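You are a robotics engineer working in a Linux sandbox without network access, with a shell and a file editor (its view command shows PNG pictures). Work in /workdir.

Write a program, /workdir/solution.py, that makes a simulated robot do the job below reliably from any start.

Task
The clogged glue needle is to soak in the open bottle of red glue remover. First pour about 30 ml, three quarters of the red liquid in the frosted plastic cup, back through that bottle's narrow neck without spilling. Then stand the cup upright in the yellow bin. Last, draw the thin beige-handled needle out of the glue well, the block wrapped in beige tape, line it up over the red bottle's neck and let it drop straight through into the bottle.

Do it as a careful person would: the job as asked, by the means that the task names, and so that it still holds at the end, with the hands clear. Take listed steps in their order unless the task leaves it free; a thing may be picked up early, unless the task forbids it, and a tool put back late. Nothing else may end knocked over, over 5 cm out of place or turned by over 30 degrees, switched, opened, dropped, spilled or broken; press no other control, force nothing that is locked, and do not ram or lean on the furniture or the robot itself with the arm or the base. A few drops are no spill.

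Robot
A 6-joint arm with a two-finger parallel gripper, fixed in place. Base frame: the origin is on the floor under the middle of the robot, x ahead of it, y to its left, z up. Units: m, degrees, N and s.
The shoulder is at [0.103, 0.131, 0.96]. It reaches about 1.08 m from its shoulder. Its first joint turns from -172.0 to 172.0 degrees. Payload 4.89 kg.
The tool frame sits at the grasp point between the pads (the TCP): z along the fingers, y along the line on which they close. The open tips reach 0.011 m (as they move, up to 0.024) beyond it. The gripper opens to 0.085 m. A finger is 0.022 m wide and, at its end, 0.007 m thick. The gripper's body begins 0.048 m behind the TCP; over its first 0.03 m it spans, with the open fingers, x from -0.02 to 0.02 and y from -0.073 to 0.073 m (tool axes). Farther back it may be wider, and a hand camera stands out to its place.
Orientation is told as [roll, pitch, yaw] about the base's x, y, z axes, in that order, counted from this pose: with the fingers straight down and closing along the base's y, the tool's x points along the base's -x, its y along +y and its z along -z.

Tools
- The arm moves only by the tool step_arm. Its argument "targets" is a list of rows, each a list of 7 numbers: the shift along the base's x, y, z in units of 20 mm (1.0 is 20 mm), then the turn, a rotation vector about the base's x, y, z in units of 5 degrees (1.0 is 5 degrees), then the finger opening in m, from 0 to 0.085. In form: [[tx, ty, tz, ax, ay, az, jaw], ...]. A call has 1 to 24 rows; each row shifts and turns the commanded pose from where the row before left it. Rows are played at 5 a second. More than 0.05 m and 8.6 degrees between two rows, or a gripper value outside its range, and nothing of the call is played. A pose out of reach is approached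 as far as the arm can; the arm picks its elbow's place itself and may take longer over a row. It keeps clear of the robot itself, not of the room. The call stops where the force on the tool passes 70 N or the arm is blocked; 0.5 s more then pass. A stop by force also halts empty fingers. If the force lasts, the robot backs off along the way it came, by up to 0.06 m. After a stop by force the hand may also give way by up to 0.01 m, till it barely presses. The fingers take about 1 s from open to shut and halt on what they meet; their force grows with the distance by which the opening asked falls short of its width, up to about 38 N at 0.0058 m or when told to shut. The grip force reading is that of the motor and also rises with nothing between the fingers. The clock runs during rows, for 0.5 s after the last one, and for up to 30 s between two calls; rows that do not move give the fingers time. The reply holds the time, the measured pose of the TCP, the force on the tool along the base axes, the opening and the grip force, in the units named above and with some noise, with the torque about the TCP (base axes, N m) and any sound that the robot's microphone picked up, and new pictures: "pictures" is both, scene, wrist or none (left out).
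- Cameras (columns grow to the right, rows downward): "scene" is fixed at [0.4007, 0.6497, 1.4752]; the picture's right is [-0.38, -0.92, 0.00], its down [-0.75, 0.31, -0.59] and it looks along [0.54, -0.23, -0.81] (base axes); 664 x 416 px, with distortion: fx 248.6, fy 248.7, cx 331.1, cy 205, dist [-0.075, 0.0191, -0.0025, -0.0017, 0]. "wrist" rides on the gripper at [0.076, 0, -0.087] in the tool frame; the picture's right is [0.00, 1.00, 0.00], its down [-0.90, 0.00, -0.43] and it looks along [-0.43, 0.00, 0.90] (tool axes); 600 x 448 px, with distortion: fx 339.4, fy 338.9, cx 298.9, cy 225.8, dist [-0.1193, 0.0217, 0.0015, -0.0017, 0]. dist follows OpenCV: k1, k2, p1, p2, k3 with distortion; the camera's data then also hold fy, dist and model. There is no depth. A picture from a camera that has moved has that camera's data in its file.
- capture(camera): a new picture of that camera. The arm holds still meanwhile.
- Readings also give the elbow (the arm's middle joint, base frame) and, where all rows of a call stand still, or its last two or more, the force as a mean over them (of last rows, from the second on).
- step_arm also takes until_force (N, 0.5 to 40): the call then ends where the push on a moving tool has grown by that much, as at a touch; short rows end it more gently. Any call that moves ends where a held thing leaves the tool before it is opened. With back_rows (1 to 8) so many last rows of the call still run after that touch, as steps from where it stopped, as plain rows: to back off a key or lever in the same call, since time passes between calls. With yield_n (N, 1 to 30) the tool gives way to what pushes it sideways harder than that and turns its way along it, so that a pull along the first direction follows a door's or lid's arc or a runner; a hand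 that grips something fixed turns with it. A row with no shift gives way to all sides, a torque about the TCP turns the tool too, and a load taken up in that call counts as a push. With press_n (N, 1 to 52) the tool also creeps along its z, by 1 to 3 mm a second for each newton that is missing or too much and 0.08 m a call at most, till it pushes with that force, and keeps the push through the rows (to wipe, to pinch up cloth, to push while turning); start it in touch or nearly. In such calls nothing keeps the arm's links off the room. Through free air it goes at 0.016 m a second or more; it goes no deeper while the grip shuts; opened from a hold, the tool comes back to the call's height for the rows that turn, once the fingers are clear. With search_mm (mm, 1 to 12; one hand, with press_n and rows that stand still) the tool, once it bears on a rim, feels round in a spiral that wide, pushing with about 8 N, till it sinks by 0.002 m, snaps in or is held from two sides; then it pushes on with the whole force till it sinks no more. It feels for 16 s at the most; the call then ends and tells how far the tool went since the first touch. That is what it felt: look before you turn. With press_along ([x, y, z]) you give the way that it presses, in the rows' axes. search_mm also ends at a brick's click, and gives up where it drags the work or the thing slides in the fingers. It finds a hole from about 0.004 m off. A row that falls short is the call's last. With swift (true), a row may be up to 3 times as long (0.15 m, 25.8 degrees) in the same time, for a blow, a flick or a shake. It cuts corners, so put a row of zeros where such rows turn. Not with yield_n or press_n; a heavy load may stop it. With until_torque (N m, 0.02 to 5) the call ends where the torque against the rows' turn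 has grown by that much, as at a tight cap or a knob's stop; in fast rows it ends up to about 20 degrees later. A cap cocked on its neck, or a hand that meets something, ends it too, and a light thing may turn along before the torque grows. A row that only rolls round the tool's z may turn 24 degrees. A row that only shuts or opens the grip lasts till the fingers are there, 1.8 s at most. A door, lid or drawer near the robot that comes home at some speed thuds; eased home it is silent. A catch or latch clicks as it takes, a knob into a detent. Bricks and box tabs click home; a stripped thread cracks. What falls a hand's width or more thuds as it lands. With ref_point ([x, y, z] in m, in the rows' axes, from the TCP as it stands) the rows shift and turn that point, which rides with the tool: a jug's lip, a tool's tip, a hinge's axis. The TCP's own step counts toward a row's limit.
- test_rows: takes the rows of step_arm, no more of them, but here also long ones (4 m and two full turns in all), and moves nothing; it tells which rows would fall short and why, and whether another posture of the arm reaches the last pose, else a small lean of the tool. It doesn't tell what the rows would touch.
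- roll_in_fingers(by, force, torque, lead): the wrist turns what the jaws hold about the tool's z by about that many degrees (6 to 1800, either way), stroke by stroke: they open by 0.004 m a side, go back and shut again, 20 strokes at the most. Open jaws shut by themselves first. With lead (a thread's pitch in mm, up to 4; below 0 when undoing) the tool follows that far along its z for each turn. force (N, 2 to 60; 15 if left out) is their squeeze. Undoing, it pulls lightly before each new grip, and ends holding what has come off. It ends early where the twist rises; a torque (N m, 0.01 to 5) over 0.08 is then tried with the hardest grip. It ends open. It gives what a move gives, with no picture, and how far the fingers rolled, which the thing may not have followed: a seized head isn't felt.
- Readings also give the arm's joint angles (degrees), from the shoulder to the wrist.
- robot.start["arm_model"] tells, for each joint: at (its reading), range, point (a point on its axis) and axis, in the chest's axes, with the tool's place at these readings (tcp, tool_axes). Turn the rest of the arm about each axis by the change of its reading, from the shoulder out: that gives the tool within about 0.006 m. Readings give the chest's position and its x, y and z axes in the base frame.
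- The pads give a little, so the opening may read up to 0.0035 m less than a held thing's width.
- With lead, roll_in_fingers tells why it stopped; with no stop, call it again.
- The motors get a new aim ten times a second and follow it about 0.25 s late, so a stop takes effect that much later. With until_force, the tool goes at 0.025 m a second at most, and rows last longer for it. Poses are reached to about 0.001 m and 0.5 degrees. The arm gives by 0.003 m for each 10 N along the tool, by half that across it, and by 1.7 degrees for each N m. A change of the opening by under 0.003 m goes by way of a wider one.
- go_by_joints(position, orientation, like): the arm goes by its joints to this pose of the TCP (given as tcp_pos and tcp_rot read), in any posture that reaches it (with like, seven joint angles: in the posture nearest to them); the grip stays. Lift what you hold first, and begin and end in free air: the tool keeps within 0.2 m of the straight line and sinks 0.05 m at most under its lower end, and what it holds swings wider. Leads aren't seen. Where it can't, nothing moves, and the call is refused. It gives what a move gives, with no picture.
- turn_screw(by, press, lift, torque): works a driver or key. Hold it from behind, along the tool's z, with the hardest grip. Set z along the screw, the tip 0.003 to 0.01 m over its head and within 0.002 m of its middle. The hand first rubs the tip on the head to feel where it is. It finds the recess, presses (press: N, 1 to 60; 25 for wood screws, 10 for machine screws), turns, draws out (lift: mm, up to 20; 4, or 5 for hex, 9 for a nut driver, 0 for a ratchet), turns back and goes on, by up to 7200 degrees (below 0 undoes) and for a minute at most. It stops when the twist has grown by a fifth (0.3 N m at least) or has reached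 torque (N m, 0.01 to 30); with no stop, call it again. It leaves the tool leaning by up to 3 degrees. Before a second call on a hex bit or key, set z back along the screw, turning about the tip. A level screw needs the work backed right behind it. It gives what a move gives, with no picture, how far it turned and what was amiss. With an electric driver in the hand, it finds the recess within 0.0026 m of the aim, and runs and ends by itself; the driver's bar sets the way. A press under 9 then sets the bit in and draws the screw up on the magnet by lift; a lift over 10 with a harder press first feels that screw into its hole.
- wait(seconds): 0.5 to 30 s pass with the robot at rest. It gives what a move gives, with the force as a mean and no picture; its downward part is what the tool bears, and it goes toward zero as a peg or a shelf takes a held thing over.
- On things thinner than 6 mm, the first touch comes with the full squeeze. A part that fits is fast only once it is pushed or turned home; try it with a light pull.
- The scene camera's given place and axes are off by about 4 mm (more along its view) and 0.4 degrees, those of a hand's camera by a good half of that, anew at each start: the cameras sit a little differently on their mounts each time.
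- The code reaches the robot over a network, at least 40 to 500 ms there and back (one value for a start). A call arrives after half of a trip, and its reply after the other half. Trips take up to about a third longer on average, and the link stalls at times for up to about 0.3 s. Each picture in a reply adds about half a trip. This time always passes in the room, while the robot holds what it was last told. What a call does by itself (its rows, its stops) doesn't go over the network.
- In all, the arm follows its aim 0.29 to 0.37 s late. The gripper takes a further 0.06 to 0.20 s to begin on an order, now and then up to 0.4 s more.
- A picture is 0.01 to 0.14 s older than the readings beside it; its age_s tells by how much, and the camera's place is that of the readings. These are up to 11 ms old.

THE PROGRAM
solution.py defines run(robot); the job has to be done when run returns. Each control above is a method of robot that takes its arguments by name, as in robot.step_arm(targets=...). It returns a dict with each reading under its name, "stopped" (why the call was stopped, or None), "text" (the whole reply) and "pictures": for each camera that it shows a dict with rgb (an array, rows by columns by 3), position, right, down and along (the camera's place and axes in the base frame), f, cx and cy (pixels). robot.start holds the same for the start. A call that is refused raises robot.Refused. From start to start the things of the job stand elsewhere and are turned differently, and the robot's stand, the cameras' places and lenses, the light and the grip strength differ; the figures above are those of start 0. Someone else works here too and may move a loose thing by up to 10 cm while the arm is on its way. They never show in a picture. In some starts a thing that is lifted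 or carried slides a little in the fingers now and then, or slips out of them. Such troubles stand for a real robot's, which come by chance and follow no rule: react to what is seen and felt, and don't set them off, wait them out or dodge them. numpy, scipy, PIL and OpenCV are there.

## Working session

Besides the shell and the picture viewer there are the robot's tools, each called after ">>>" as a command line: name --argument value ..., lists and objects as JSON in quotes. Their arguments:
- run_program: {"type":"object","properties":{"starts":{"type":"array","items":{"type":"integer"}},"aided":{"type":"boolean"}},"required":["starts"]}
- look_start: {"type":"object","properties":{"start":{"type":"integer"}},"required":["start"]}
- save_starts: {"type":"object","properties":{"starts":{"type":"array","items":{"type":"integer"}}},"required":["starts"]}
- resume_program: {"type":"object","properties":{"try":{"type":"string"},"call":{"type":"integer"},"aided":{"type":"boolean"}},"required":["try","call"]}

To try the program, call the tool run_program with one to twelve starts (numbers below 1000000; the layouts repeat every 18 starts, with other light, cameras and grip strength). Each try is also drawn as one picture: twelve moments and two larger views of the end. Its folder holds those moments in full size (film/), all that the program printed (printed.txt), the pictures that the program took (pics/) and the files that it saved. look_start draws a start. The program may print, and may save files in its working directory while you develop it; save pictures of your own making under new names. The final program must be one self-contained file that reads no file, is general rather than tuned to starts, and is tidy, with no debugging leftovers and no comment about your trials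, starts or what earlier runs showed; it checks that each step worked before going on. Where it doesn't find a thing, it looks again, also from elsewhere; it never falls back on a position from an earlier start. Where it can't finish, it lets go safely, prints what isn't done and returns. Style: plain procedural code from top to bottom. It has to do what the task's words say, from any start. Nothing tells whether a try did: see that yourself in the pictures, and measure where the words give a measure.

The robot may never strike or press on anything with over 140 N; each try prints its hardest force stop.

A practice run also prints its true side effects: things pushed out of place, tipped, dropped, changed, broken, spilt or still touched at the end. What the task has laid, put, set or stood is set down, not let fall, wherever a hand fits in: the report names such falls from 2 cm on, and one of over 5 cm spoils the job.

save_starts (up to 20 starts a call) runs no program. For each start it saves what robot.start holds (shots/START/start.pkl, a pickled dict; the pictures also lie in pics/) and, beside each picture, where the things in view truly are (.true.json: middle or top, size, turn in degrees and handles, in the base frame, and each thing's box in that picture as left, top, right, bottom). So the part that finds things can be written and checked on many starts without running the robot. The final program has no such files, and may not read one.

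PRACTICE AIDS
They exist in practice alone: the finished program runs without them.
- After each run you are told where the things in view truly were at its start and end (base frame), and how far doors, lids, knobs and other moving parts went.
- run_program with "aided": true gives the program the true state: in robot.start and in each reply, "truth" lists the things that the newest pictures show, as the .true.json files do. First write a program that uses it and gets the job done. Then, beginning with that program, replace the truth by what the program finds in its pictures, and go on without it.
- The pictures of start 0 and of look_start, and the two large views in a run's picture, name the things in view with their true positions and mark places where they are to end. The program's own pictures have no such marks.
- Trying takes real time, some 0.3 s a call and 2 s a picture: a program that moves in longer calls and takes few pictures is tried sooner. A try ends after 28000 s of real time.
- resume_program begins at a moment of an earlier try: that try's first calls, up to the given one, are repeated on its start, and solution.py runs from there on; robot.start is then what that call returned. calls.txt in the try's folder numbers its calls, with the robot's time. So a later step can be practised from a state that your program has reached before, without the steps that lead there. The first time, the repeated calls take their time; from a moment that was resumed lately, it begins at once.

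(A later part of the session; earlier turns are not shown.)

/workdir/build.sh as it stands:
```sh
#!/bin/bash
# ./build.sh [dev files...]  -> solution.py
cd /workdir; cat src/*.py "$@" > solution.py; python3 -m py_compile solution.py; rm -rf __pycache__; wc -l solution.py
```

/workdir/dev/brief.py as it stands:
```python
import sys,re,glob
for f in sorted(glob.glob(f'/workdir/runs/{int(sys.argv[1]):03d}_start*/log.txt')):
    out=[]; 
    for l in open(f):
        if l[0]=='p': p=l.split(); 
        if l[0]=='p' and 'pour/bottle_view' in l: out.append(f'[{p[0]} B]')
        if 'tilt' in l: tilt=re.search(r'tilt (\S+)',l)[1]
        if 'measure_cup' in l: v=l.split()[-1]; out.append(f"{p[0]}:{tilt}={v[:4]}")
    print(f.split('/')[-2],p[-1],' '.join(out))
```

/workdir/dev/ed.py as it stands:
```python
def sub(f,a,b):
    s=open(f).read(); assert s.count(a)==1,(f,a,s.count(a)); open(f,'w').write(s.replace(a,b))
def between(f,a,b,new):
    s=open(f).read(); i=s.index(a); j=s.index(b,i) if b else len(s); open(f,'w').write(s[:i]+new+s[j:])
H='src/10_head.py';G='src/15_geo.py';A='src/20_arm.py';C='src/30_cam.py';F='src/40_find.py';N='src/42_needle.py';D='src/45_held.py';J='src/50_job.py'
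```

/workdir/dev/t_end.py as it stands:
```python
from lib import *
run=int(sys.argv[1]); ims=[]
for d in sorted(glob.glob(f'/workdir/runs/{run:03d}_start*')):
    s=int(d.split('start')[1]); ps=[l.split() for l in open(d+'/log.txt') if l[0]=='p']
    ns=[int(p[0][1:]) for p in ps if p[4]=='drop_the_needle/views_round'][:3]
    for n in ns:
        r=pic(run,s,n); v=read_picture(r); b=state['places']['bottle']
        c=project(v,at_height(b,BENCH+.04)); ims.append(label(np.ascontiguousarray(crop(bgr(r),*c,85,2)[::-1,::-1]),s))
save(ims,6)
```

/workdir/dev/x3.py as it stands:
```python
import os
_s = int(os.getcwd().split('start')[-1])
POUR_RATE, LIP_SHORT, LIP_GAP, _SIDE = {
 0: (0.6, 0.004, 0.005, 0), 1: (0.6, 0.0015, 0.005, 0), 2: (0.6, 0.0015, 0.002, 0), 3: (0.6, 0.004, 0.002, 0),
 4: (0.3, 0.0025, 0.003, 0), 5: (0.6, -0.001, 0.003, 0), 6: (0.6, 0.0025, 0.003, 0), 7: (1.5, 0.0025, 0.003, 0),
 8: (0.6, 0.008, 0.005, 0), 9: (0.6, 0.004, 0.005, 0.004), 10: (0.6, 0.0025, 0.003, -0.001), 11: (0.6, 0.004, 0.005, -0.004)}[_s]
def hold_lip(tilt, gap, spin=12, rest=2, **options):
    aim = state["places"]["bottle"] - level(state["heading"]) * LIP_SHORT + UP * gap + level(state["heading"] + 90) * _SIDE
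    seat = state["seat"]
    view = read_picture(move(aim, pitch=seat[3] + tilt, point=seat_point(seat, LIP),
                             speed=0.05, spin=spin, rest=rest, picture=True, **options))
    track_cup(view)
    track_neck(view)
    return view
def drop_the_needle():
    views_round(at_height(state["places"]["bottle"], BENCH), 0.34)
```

>>> run_program --starts '[0,1,2,3,4,5,6,7,8,9,10,11]'

```text
start 0: the program ran to its end; ended at 163 s after 51 calls; force stops 0; side effects: none; picture: runs/022_start0/film.png
truly, at the start (base frame, m): frosted plastic cup middle [0.497, 0.601, 0.793], turned -27.0 degrees; glue remover bottle middle [0.568, 0.781, 0.816], turned -6.0 degrees; reject bin top [0.83, 0.198, 0.754], turned -26.0 degrees
truly, at the end (base frame, m): frosted plastic cup middle [0.827, 0.198, 0.797], turned -103.0 degrees; glue remover bottle middle [0.568, 0.781, 0.816], turned -6.0 degrees; lid middle [0.689, 0.617, 0.868], turned 115.0 degrees; lid middle [0.636, 0.849, 0.758], turned -45.0 degrees; glue bottle middle [0.689, 0.617, 0.811], turned 115.0 degrees; tank hull middle [0.314, 0.734, 0.759], turned 35.0 degrees; spare wheel middle [0.658, 0.542, 0.751], turned -45.0 degrees; spare wheel middle [0.691, 0.543, 0.753], turned -45.0 degrees; hatch cover middle [0.675, 0.52, 0.752], turned -5.0 degrees; hatch cover middle [0.688, 0.52, 0.755], turned 25.0 degrees; domed cream lid middle [0.76, 0.561, 0.779], turned -45.0 degrees; spare wheel middle [0.689, 0.521, 0.753], turned -45.0 degrees; wheel dish middle [0.697, 0.515, 0.757], turned -45.0 degrees; armour plate middle [0.71, 0.526, 0.752], turned -5.0 degrees; hand cream pot middle [0.76, 0.561, 0.759], turned -45.0 degrees; hair tie middle [0.761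, 0.558, 0.752]
truly, parts that move: tweezer arm turns from 0 (shut) to 6 (open) degrees: -0 at the start, -0 to -0 on the way, -0 at the end
About 12 ml are left in the cup; 10 should be.
Done.

start 1: the program ran to its end; ended at 160 s after 54 calls; force stops 0; side effects: none; picture: runs/022_start1/film.png
truly, at the start (base frame, m): frosted plastic cup middle [0.543, 0.652, 0.793], turned 138.0 degrees; glue remover bottle middle [0.742, 0.697, 0.816], turned -67.0 degrees; glue needle middle [0.583, 0.52, 0.788], turned -44.0 degrees
truly, at the end (base frame, m): frosted plastic cup middle [0.856, 0.179, 0.797], turned -6.0 degrees; glue remover bottle middle [0.742, 0.697, 0.816], turned -67.0 degrees; lid middle [0.69, 0.617, 0.868], turned 115.0 degrees; glue bottle middle [0.69, 0.617, 0.811], turned 115.0 degrees; domed cream lid middle [0.76, 0.56, 0.779], turned -45.0 degrees; hand cream pot middle [0.76, 0.56, 0.759], turned -45.0 degrees; bag of spare wheels middle [0.806, 0.619, 0.754]; spare wheel middle [0.692, 0.543, 0.753], turned -45.0 degrees; hair tie middle [0.761, 0.558, 0.752]; armour plate middle [0.711, 0.526, 0.752], turned -5.0 degrees; hatch cover middle [0.688, 0.52, 0.755], turned 25.0 degrees; rolled tape stub middle [0.728, 0.523, 0.754], turned -42.0 degrees; spare wheel middle [0.689, 0.52, 0.753], turned -45.0 degrees; wheel dish middle [0.697, 0.515, 0.757], turned -45.0 degrees; hatch cover middle [0.716, 0.516, 0.752], turned -45.0 degrees; armour plate middle [0.724, 0.515, 0.752], turned -25.0 degrees
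truly, parts that move: tweezer arm turns from 0 (shut) to 6 (open) degrees: -0 at the start, -0 to -0 on the way, -0 at the end
About 11 ml are left in the cup; 10 should be.
Done.

start 2: the program ran to its end; ended at 185 s after 55 calls; force stops 0; side effects: none; picture: runs/022_start2/film.png
truly, at the start (base frame, m): frosted plastic cup middle [0.42, 0.758, 0.793], turned -1.0 degrees; glue remover bottle middle [0.327, 0.582, 0.816], turned -80.0 degrees; reject bin top [0.775, 0.16, 0.754], turned -68.0 degrees; glue needle middle [0.512, 0.52, 0.788], turned -44.0 degrees
truly, at the end (base frame, m): frosted plastic cup middle [0.774, 0.16, 0.797], turned -70.0 degrees; glue remover bottle middle [0.328, 0.582, 0.816], turned -80.0 degrees; glue needle middle [0.512, 0.52, 0.788], turned -44.0 degrees; tank hull middle [0.366, 0.462, 0.762], turned -58.0 degrees; armour plate middle [0.394, 0.547, 0.751], turned 5.0 degrees; black dipping cap middle [0.46, 0.493, 0.754], turned -45.0 degrees; taped glue well middle [0.514, 0.514, 0.769], turned -45.0 degrees; tank hull middle [0.244, 0.734, 0.759], turned 35.0 degrees; tweezer arm middle [0.446, 0.364, 0.757], turned to -0.0 degrees (shut 0.0, open 6.0); hook dish middle [0.512, 0.424, 0.757], turned -45.0 degrees; steel tweezers middle [0.453, 0.367, 0.757], turned 123.0 degrees; lid middle [0.619, 0.617, 0.868], turned 115.0 degrees; spare wheel middle [0.587, 0.542, 0.751], turned -45.0 degrees; glue bottle middle [0.619, 0.617, 0.811], turned 115.0 degrees; hatch cover middle [0.588, 0.486, 0.751], turned 15.0 degrees; hatch cover middle [0.6, 0.507, 0.752], turned -45.0 degrees
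truly, parts that move: tweezer arm turns from 0 (shut) to 6 (open) degrees: -0 at the start, -0 to -0 on the way, -0 at the end; counting scale tare button slides from 0 (shut) to 2 (open) mm: -0 at the start, -0 to -0 on the way, -0 at the end
About 10 ml are left in the cup; 10 should be.
Done.

start 3: the program ran to its end; ended at 156 s after 50 calls; force stops 0; side effects: none; picture: runs/022_start3/film.png
truly, at the start (base frame, m): frosted plastic cup middle [0.366, 0.604, 0.793], turned 112.0 degrees; glue remover bottle middle [0.344, 0.834, 0.816], turned -163.0 degrees; reject bin top [0.907, 0.219, 0.754], turned -37.0 degrees; glue needle middle [0.512, 0.52, 0.788], turned -44.0 degrees; tweezer arm middle [0.446, 0.364, 0.757], turned to -0.0 degrees (shut 0.0, open 6.0); steel tweezers middle [0.453, 0.367, 0.757], turned 123.0 degrees; tank hull middle [0.366, 0.462, 0.762], turned -58.0 degrees
truly, at the end (base frame, m): frosted plastic cup middle [0.907, 0.22, 0.797], turned -169.0 degrees; glue remover bottle middle [0.344, 0.834, 0.816], turned -163.0 degrees; reject bin top [0.907, 0.219, 0.754], turned -37.0 degrees; tank hull middle [0.244, 0.734, 0.759], turned 35.0 degrees; lid middle [0.566, 0.849, 0.758], turned -45.0 degrees; lid middle [0.619, 0.617, 0.868], turned 115.0 degrees; glue bottle middle [0.619, 0.617, 0.811], turned 115.0 degrees; taped glue well middle [0.514, 0.514, 0.769], turned -45.0 degrees; tank hull middle [0.366, 0.462, 0.762], turned -58.0 degrees; black dipping cap middle [0.46, 0.493, 0.754], turned -45.0 degrees
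truly, parts that move: tweezer arm turns from 0 (shut) to 6 (open) degrees: -0 at the start, -0 to -0 on the way, -0 at the end; dial turns from 0 (shut) to 355 (open) degrees: 0 at the start, 0 to 0 on the way, 0 at the end; counting scale tare button slides from 0 (shut) to 2 (open) mm: -0 at the start, -0 to -0 on the way, -0 at the end
About 10 ml are left in the cup; 10 should be.
Done.

start 4: the program ran to its end; ended at 173 s after 50 calls; force stops 0; side effects: none; picture: runs/022_start4/film.png
truly, at the start (base frame, m): frosted plastic cup middle [0.394, 0.763, 0.793], turned 0.0 degrees; glue remover bottle middle [0.57, 0.74, 0.816], turned -131.0 degrees; reject bin top [0.843, 0.258, 0.754], turned -23.0 degrees; glue needle middle [0.512, 0.52, 0.788], turned -44.0 degrees
truly, at the end (base frame, m): frosted plastic cup middle [0.842, 0.258, 0.797], turned 38.0 degrees; glue remover bottle middle [0.57, 0.74, 0.816], turned -131.0 degrees; lid middle [0.619, 0.617, 0.868], turned 115.0 degrees; glue bottle middle [0.619, 0.617, 0.811], turned 115.0 degrees; lid middle [0.565, 0.849, 0.758], turned -45.0 degrees; spare wheel middle [0.587, 0.542, 0.751], turned -45.0 degrees; taped glue well middle [0.514, 0.514, 0.769], turned -45.0 degrees; domed cream lid middle [0.689, 0.561, 0.779], turned -45.0 degrees; spare wheel middle [0.621, 0.543, 0.753], turned -45.0 degrees; hatch cover middle [0.604, 0.52, 0.752], turned -5.0 degrees; hand cream pot middle [0.689, 0.561, 0.759], turned -45.0 degrees; hatch cover middle [0.617, 0.52, 0.755], turned 25.0 degrees; spare wheel middle [0.618, 0.521, 0.753], turned -45.0 degrees; armour plate middle [0.64, 0.526, 0.752], turned -5.0 degrees; wheel dish middle [0.627, 0.515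, 0.757], turned -45.0 degrees; hair tie middle [0.69, 0.558, 0.752]
truly, parts that move: tweezer arm turns from 0 (shut) to 6 (open) degrees: -0 at the start, -0 to -0 on the way, -0 at the end; counting scale tare button slides from 0 (shut) to 2 (open) mm: -0 at the start, -0 to -0 on the way, -0 at the end
About 10 ml are left in the cup; 10 should be.
Done.

start 5: the program ran to its end; ended at 155 s after 51 calls; force stops 0; side effects: none; picture: runs/022_start5/film.png
truly, at the start (base frame, m): frosted plastic cup middle [0.293, 0.813, 0.793], turned 26.0 degrees; glue remover bottle middle [0.25, 0.602, 0.816], turned 139.0 degrees; glue needle middle [0.441, 0.52, 0.788], turned -44.0 degrees
truly, at the end (base frame, m): frosted plastic cup middle [0.719, 0.223, 0.797], turned -172.0 degrees; glue remover bottle middle [0.249, 0.602, 0.816], turned 139.0 degrees; glue needle middle [0.441, 0.52, 0.788], turned -44.0 degrees; tank hull middle [0.296, 0.462, 0.762], turned -58.0 degrees; armour plate middle [0.324, 0.547, 0.751], turned 5.0 degrees; black dipping cap middle [0.389, 0.493, 0.754], turned -45.0 degrees; tank hull middle [0.173, 0.734, 0.759], turned 35.0 degrees; taped glue well middle [0.443, 0.514, 0.769], turned -45.0 degrees; tweezer arm middle [0.375, 0.364, 0.757], turned to -0.0 degrees (shut 0.0, open 6.0); lid middle [0.548, 0.617, 0.868], turned 115.0 degrees; hook dish middle [0.441, 0.424, 0.757], turned -45.0 degrees; steel tweezers middle [0.382, 0.367, 0.757], turned 123.0 degrees; spare wheel middle [0.517, 0.542, 0.751], turned -45.0 degrees; glue bottle middle [0.548, 0.617, 0.811], turned 115.0 degrees; hatch cover middle [0.517, 0.486, 0.751], turned 15.0 degrees; hatch cover middle [0.529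, 0.507, 0.752], turned -45.0 degrees
truly, parts that move: dial turns from 0 (shut) to 355 (open) degrees: 0 at the start, 0 to 0 on the way, 0 at the end; tweezer arm turns from 0 (shut) to 6 (open) degrees: -0 at the start, -0 to -0 on the way, -0 at the end
About 9 ml are left in the cup; 10 should be.
Done.

start 6: the program ran to its end; ended at 152 s after 48 calls; force stops 0; side effects: none; picture: runs/022_start6/film.png
truly, at the start (base frame, m): frosted plastic cup middle [0.334, 0.687, 0.793], turned -87.0 degrees; glue remover bottle middle [0.465, 0.677, 0.816], turned -77.0 degrees; reject bin top [0.728, 0.245, 0.756], turned -55.0 degrees; glue needle middle [0.512, 0.591, 0.788], turned -44.0 degrees; steel tweezers middle [0.453, 0.438, 0.757], turned 123.0 degrees; tweezer arm middle [0.446, 0.435, 0.757], turned to -0.0 degrees (shut 0.0, open 6.0)
truly, at the end (base frame, m): frosted plastic cup middle [0.729, 0.243, 0.799], turned 148.0 degrees; glue remover bottle middle [0.465, 0.677, 0.816], turned -77.0 degrees; glue needle middle [0.512, 0.591, 0.788], turned -44.0 degrees; taped glue well middle [0.514, 0.585, 0.769], turned -45.0 degrees; armour plate middle [0.394, 0.618, 0.751], turned 5.0 degrees; black dipping cap middle [0.46, 0.564, 0.754], turned -45.0 degrees; tank hull middle [0.366, 0.533, 0.762], turned -58.0 degrees; glue bottle middle [0.619, 0.687, 0.811], turned 115.0 degrees; spare wheel middle [0.587, 0.613, 0.751], turned -45.0 degrees; tow hook middle [0.485, 0.487, 0.754], turned -1.0 degrees; hook dish middle [0.512, 0.494, 0.757], turned -45.0 degrees; tow hook middle [0.498, 0.484, 0.754], turned -84.0 degrees; hatch cover middle [0.605, 0.591, 0.752], turned -5.0 degrees; hatch cover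 middle [0.6, 0.578, 0.752], turned -45.0 degrees; hatch cover middle [0.588, 0.557, 0.751], turned 15.0 degrees; tow hook middle [0.5, 0.477, 0.754], turned 62.0 degrees
truly, parts that move: tweezer arm turns from 0 (shut) to 6 (open) degrees: -0 at the start, -0 to -0 on the way, -0 at the end; counting scale tare button slides from 0 (shut) to 2 (open) mm: -0 at the start, -0 to -0 on the way, -0 at the end
About 9 ml are left in the cup; 10 should be.
Done.

start 7: the program ran to its end; ended at 157 s after 56 calls; force stops 0; side effects: none; picture: runs/022_start7/film.png
truly, at the start (base frame, m): frosted plastic cup middle [0.387, 0.627, 0.793], turned 104.0 degrees; glue remover bottle middle [0.538, 0.86, 0.816], turned 27.0 degrees
truly, at the end (base frame, m): frosted plastic cup middle [0.847, 0.209, 0.797], turned -85.0 degrees; glue remover bottle middle [0.538, 0.86, 0.816], turned 27.0 degrees; lid middle [0.636, 0.849, 0.758], turned -45.0 degrees; lid middle [0.689, 0.617, 0.868], turned 115.0 degrees; tank hull middle [0.314, 0.734, 0.759], turned 35.0 degrees; glue bottle middle [0.689, 0.617, 0.811], turned 115.0 degrees; taped glue well middle [0.585, 0.514, 0.769], turned -45.0 degrees; black dipping cap middle [0.531, 0.493, 0.754], turned -45.0 degrees; domed cream lid middle [0.76, 0.561, 0.779], turned -45.0 degrees; tank hull middle [0.437, 0.463, 0.762], turned -58.0 degrees; hand cream pot middle [0.76, 0.561, 0.759], turned -45.0 degrees; wheel dish middle [0.697, 0.515, 0.757], turned -45.0 degrees; bag of spare wheels middle [0.805, 0.62, 0.754]
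truly, parts that move: tweezer arm turns from 0 (shut) to 6 (open) degrees: -0 at the start, -0 to -0 on the way, -0 at the end; dial turns from 0 (shut) to 355 (open) degrees: 0 at the start, 0 to 0 on the way, 0 at the end; counting scale tare button slides from 0 (shut) to 2 (open) mm: -0 at the start, -0 to -0 on the way, -0 at the end
About 8 ml are left in the cup; 10 should be.
Done.

start 8: the program ran to its end; ended at 184 s after 52 calls; force stops 0; side effects: spilled 5 ml or g; something was spilt; picture: runs/022_start8/film.png
truly, at the start (base frame, m): frosted plastic cup middle [0.324, 0.764, 0.793], turned 63.0 degrees; glue remover bottle middle [0.45, 0.774, 0.816], turned -147.0 degrees; reject bin top [0.742, 0.119, 0.754], turned -139.0 degrees; glue needle middle [0.476, 0.485, 0.788], turned -44.0 degrees; lid middle [0.583, 0.582, 0.868], turned 115.0 degrees; hook dish middle [0.476, 0.388, 0.757], turned -45.0 degrees; steel tweezers middle [0.417, 0.332, 0.757], turned 123.0 degrees; tweezer arm middle [0.41, 0.329, 0.757], turned to -0.0 degrees (shut 0.0, open 6.0); plate dish middle [0.575, 0.387, 0.757], turned -45.0 degrees; taped glue well middle [0.479, 0.479, 0.769], turned -45.0 degrees; black dipping cap middle [0.424, 0.458, 0.754], turned -45.0 degrees; tank hull middle [0.331, 0.427, 0.762], turned -58.0 degrees; hatch dish middle [0.605, 0.294, 0.757], turned -45.0 degrees; glue bottle middle [0.583, 0.582, 0.811], turned 115.0 degrees; wheel dish middle [0.591, 0.48, 0.757], turned -45.0 degrees; spare wheel middle [0.552, 0.507, 0.751], turned -45.0 degrees
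truly, at the end (base frame, m): frosted plastic cup middle [0.745, 0.119, 0.797], turned 0.0 degrees; glue remover bottle middle [0.45, 0.774, 0.816], turned -147.0 degrees; lid middle [0.583, 0.582, 0.868], turned 115.0 degrees; lid middle [0.53, 0.813, 0.758], turned -45.0 degrees; glue bottle middle [0.583, 0.582, 0.811], turned 115.0 degrees; tank hull middle [0.208, 0.699, 0.759], turned 35.0 degrees; taped glue well middle [0.479, 0.479, 0.769], turned -45.0 degrees; black dipping cap middle [0.424, 0.458, 0.754], turned -45.0 degrees; domed cream lid middle [0.654, 0.525, 0.779], turned -45.0 degrees; wheel dish middle [0.591, 0.48, 0.757], turned -45.0 degrees; hair tie middle [0.655, 0.523, 0.752]; bag of spare wheels middle [0.699, 0.584, 0.754]; tank hull middle [0.331, 0.427, 0.762], turned -58.0 degrees; hook dish middle [0.476, 0.388, 0.757], turned -45.0 degrees; plate dish middle [0.575, 0.387, 0.757], turned -45.0 degrees
truly, parts that move: tweezer arm turns from 0 (shut) to 6 (open) degrees: -0 at the start, -0 to -0 on the way, -0 at the end; dial turns from 0 (shut) to 355 (open) degrees: 0 at the start, 0 to 0 on the way, 0 at the end; counting scale tare button slides from 0 (shut) to 2 (open) mm: -0 at the start, -0 to -0 on the way, -0 at the end
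About 11 ml are left in the cup; 10 should be.
Done.

start 9: the program ran to its end; ended at 178 s after 58 calls; force stops 0; side effects: spilled 3 ml or g; something was spilt; picture: runs/022_start9/film.png
truly, at the start (base frame, m): frosted plastic cup middle [0.331, 0.827, 0.793], turned -167.0 degrees; glue remover bottle middle [0.381, 0.935, 0.816], turned -106.0 degrees; glue needle middle [0.476, 0.556, 0.788], turned -44.0 degrees; tweezer arm middle [0.41, 0.4, 0.757], turned to -0.0 degrees (shut 0.0, open 6.0); steel tweezers middle [0.417, 0.403, 0.757], turned 123.0 degrees
truly, at the end (base frame, m): frosted plastic cup middle [0.799, 0.265, 0.797], turned 29.0 degrees; glue remover bottle middle [0.381, 0.935, 0.816], turned -106.0 degrees; lid middle [0.53, 0.884, 0.758], turned -45.0 degrees; tank hull middle [0.208, 0.769, 0.759], turned 35.0 degrees; lid middle [0.583, 0.652, 0.868], turned 115.0 degrees; glue bottle middle [0.583, 0.652, 0.811], turned 115.0 degrees; taped glue well middle [0.479, 0.55, 0.769], turned -45.0 degrees; black dipping cap middle [0.424, 0.529, 0.754], turned -45.0 degrees; tank hull middle [0.331, 0.498, 0.762], turned -58.0 degrees
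truly, parts that move: tweezer arm turns from 0 (shut) to 6 (open) degrees: -0 at the start, -0 to -0 on the way, -0 at the end; dial turns from 0 (shut) to 355 (open) degrees: 0 at the start, 0 to 0 on the way, 0 at the end; counting scale tare button slides from 0 (shut) to 2 (open) mm: -0 at the start, -0 to -0 on the way, -0 at the end
About 9 ml are left in the cup; 10 should be.
Done.

start 10: the program ran to its end; ended at 195 s after 52 calls; force stops 0; side effects: none; picture: runs/022_start10/film.png
truly, at the start (base frame, m): frosted plastic cup middle [0.387, 0.646, 0.793], turned 70.0 degrees; glue remover bottle middle [0.576, 0.702, 0.816], turned 119.0 degrees; glue needle middle [0.547, 0.556, 0.788], turned -44.0 degrees; tweezer arm middle [0.481, 0.4, 0.757], turned to -0.0 degrees (shut 0.0, open 6.0)
truly, at the end (base frame, m): frosted plastic cup middle [0.854, 0.26, 0.797], turned 152.0 degrees; glue remover bottle middle [0.576, 0.702, 0.816], turned 119.0 degrees; glue needle middle [0.547, 0.556, 0.788], turned -44.0 degrees; lid middle [0.654, 0.652, 0.868], turned 115.0 degrees; glue bottle middle [0.654, 0.652, 0.811], turned 115.0 degrees; taped glue well middle [0.549, 0.549, 0.769], turned -45.0 degrees; spare wheel middle [0.623, 0.577, 0.751], turned -45.0 degrees; spare wheel middle [0.656, 0.578, 0.753], turned -45.0 degrees; hatch cover middle [0.64, 0.555, 0.752], turned -5.0 degrees; black dipping cap middle [0.495, 0.528, 0.754], turned -45.0 degrees; hatch cover middle [0.653, 0.555, 0.755], turned 25.0 degrees; hatch cover middle [0.636, 0.543, 0.752], turned -45.0 degrees; spare wheel middle [0.654, 0.556, 0.753], turned -45.0 degrees; domed cream lid middle [0.725, 0.596, 0.779], turned -45.0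 degrees; wheel dish middle [0.662, 0.55, 0.757], turned -45.0 degrees; hatch cover middle [0.65, 0.533, 0.755], turned 155.0 degrees
truly, parts that move: tweezer arm turns from 0 (shut) to 6 (open) degrees: -0 at the start, -0 to -0 on the way, -0 at the end; counting scale tare button slides from 0 (shut) to 2 (open) mm: -0 at the start, -0 to -0 on the way, -0 at the end
About 10 ml are left in the cup; 10 should be.
Done.

start 11: the program ran to its end; ended at 159 s after 49 calls; force stops 0; side effects: none; picture: runs/022_start11/film.png
truly, at the start (base frame, m): frosted plastic cup middle [0.331, 0.691, 0.793], turned 178.0 degrees; glue remover bottle middle [0.387, 0.798, 0.816], turned -140.0 degrees; reject bin top [0.793, 0.233, 0.754], turned -141.0 degrees
truly, at the end (base frame, m): glue remover bottle middle [0.387, 0.798, 0.816], turned -140.0 degrees; lid middle [0.583, 0.652, 0.868], turned 115.0 degrees; tank hull middle [0.208, 0.769, 0.759], turned 35.0 degrees; glue bottle middle [0.583, 0.652, 0.811], turned 115.0 degrees; lid middle [0.53, 0.884, 0.758], turned -45.0 degrees; taped glue well middle [0.479, 0.55, 0.769], turned -45.0 degrees; black dipping cap middle [0.424, 0.529, 0.754], turned -45.0 degrees; tank hull middle [0.331, 0.498, 0.762], turned -58.0 degrees; spare wheel middle [0.552, 0.578, 0.751], turned -45.0 degrees; spare wheel middle [0.585, 0.578, 0.753], turned -45.0 degrees; wheel dish middle [0.591, 0.55, 0.757], turned -45.0 degrees; domed cream lid middle [0.654, 0.596, 0.779], turned -45.0 degrees; hook dish middle [0.476, 0.459, 0.757], turned -45.0 degrees; hand cream pot middle [0.654, 0.596, 0.759], turned -45.0 degrees; hair tie middle [0.655, 0.594, 0.752]; bag of spare wheels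 middle [0.699, 0.655, 0.754]
truly, parts that move: tweezer arm turns from 0 (shut) to 6 (open) degrees: -0 at the start, -0 to -0 on the way, -0 at the end; counting scale tare button slides from 0 (shut) to 2 (open) mm: -0 at the start, -0 to -0 on the way, -0 at the end
About 7 ml are left in the cup; 10 should be.
Done.
```

```bash
cd /workdir/dev && python3 t_end.py 22 && python3 brief.py 22
```

```text
022_start0 w0.0854 p9:58.4=38.1 p9:58.4=37.7 p25:58.3=11.5 p25:58.3=10.2 p25:58.3=12.3
022_start1 w0.0847 p9:57.6=36.0 p9:57.6=37.2 p25:58.4=10.9 p25:58.4=10.3 p25:58.4=12.6
022_start10 w0.0852 p9:58.4=38.0 p9:58.4=37.1 p25:59.1=10.2 p25:59.1=9.91 p25:59.1=8.91
022_start11 w0.0852 p9:57.5=35.4 p9:57.5=35.7 p25:59.1=8.13 p25:59.1=7.04 p25:59.1=6.97
022_start2 w0.0853 p9:57.6=36.1 p9:57.6=35.6 p25:58.7=10.7 p25:58.7=9.52 p25:58.7=6.76
022_start3 w0.0851 p9:57.8=36.6 p9:57.8=35.7 p25:58.4=11.3 p25:58.4=9.96 p25:58.4=9.13
022_start4 w0.0847 p9:58.0=36.7 p9:58.0=37.5 p25:58.7=10.1 p25:58.7=9.97 p25:58.7=8.12
022_start5 w0.0851 p9:57.5=37.0 p9:57.5=36.1 p25:58.3=9.52 p25:58.3=8.94 p25:58.3=8.36
022_start6 w0.0852 p9:58.0=35.8 p9:58.0=36.6 p25:58.7=9.47 p25:58.7=8.95 p25:58.7=8.29
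022_start7 w0.0852 p9:57.4=35.4 p9:57.4=35.8 p25:58.8=9.10 p25:58.8=8.48 p25:58.8=7.99
022_start8 w0.0855 p9:57.8=41.8 p9:57.8=38.2 p26:58.2=11.3 p26:58.2=10.5 p26:58.2=9.77
022_start9 w0.0853 p9:58.1=41.7 p9:58.1=37.4 p26:58.5=9.78 p26:58.5=8.72 p26:58.5=8.53
```

View /workdir/pics/m.png

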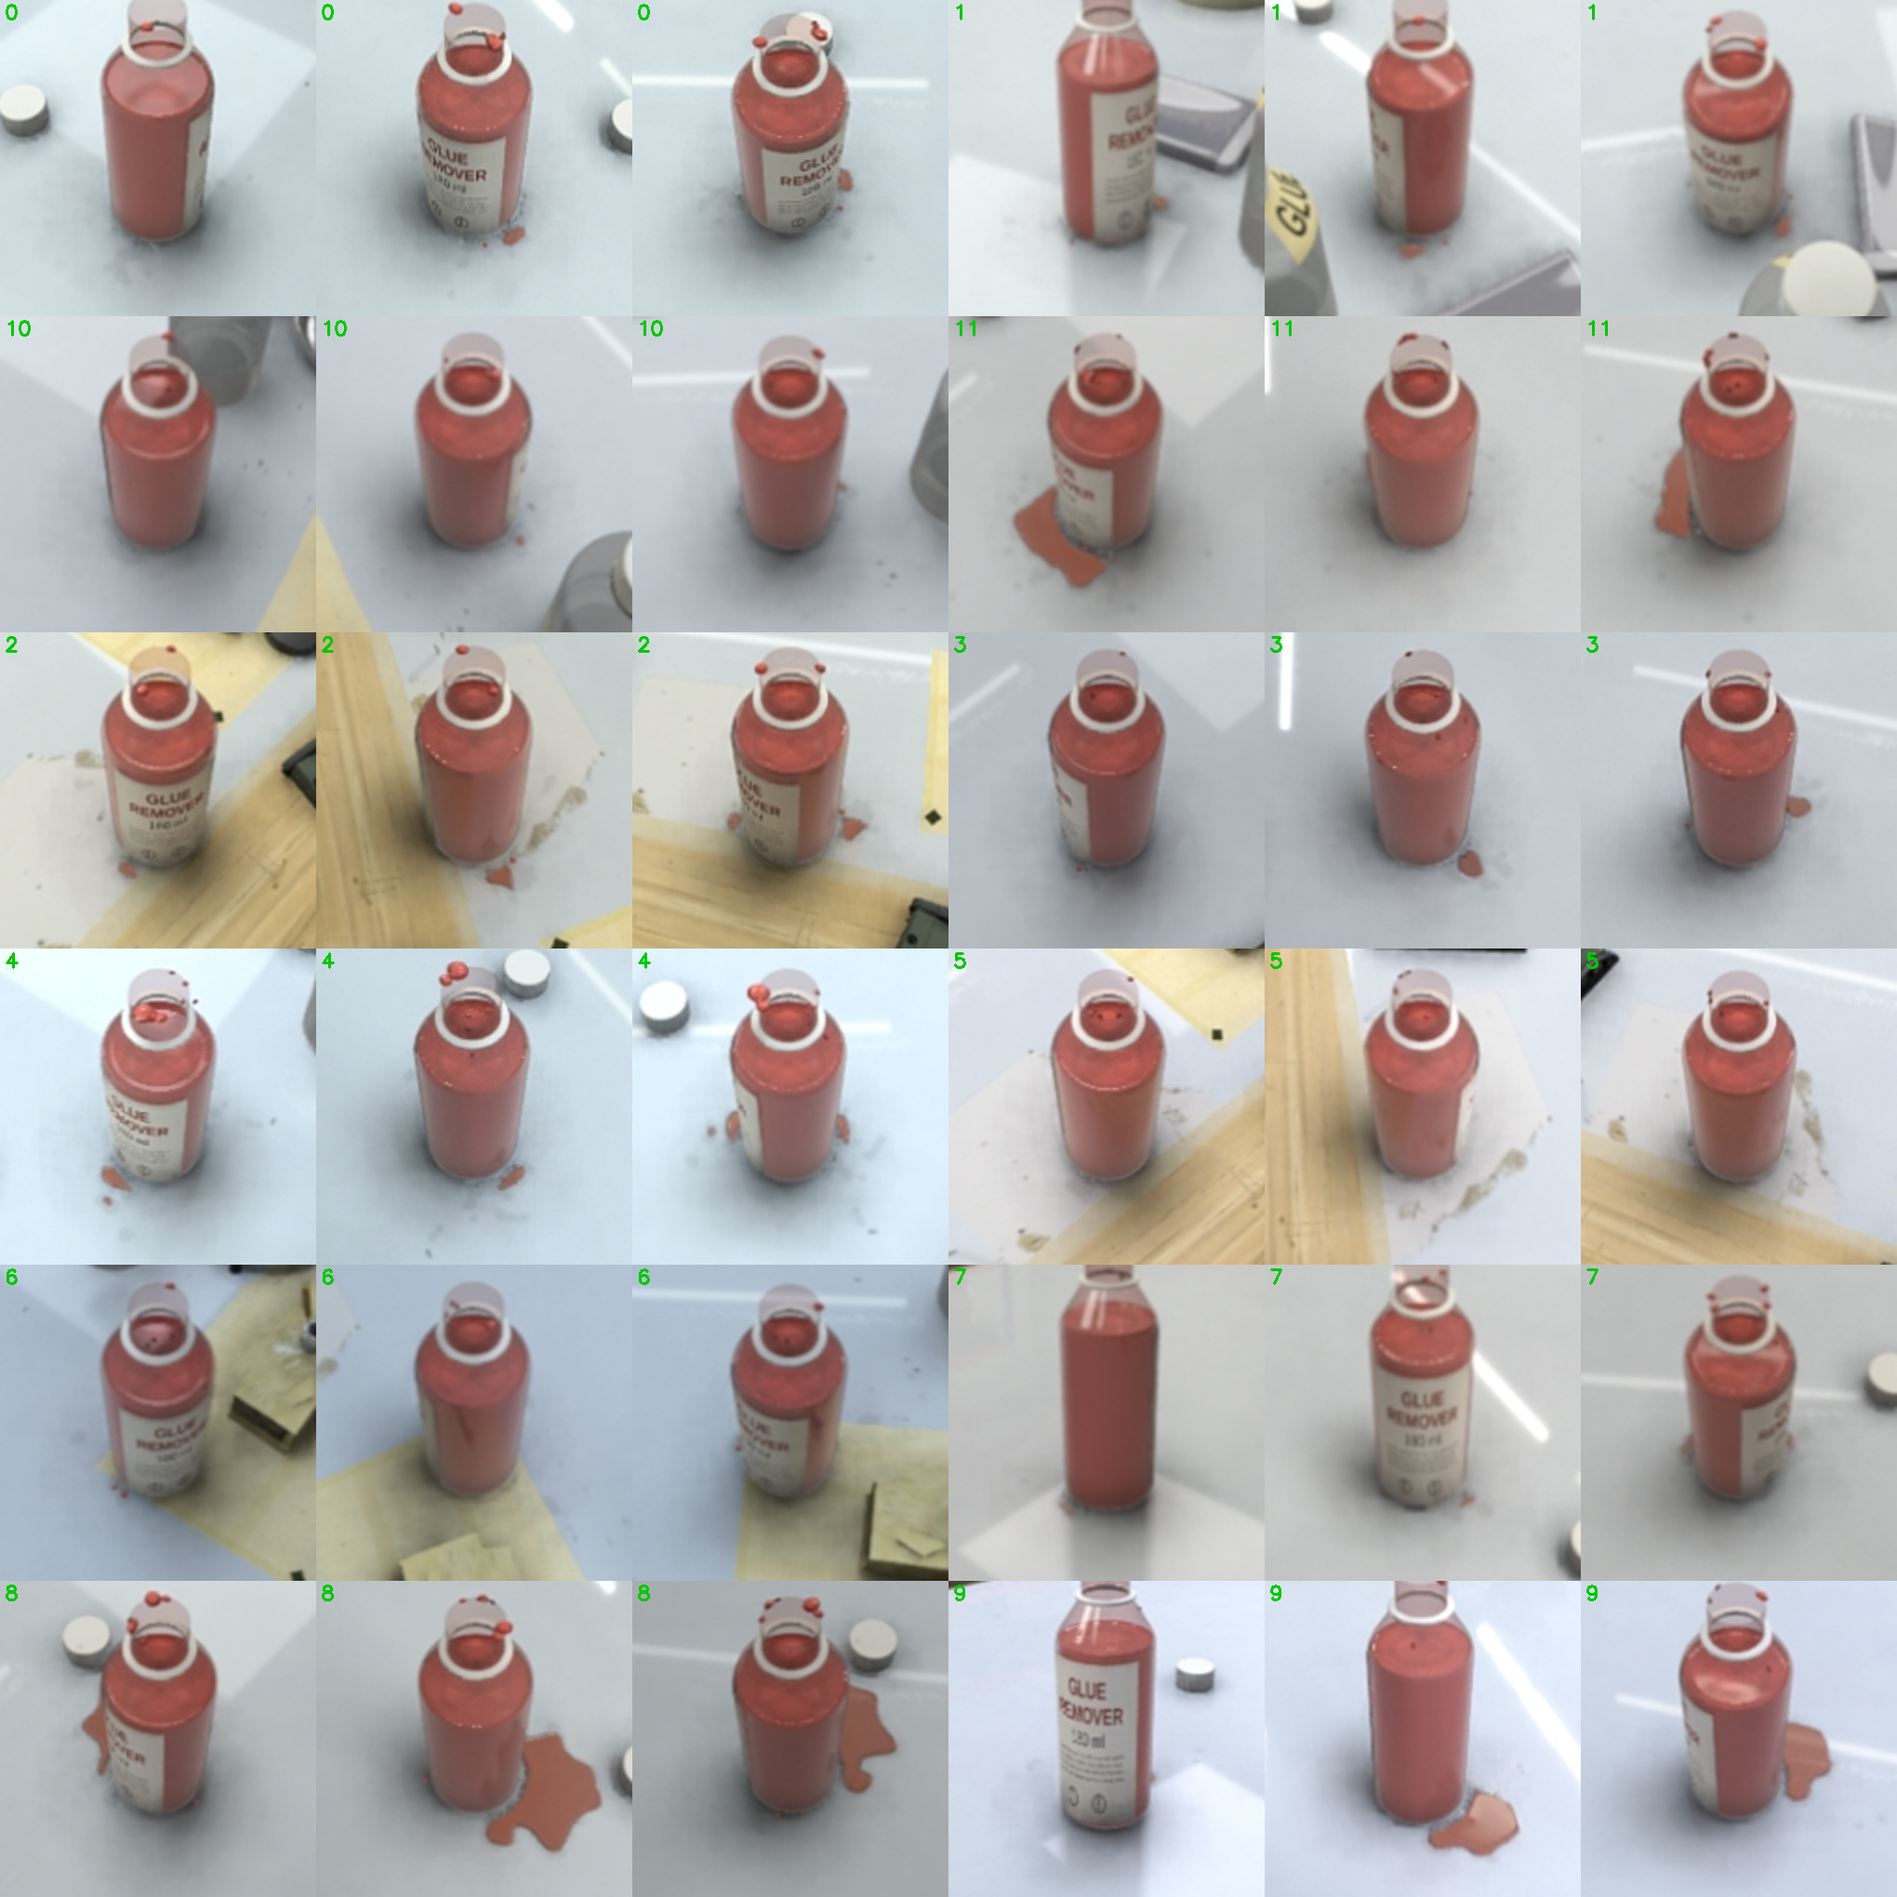

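```bash
cd /workdir && python3 - <<'E'
exec(open('dev/ed.py').read())
between('dev/x3.py','POUR_RATE,','def hold_lip','''POUR_RATE, LIP_SHORT, LIP_GAP, _SIDE = {
 12: (0.6, 0.0, 0.004, 0), 13: (0.6, -0.002, 0.004, 0), 14: (0.6, -0.004, 0.004, 0), 15: (1.0, 0.0, 0.004, 0),
 16: (1.0, -0.002, 0.004, 0), 17: (0.6, 0.0, 0.004, -0.001), 18: (0.6, -0.002, 0.004, -0.001), 19: (1.0, 0.0, 0.004, -0.001),
 20: (0.6, 0.0, 0.004, 0), 21: (1.0, 0.0, 0.004, 0), 22: (0.6, -0.001, 0.004, -0.0005), 23: (1.0, -0.001, 0.004, -0.0005)}[_s]
''')
between('dev/x3.py','def drop_the_needle',None,'')
E
./build.sh dev/x3.py dev/rec.py
```

```text
1218 solution.py
```

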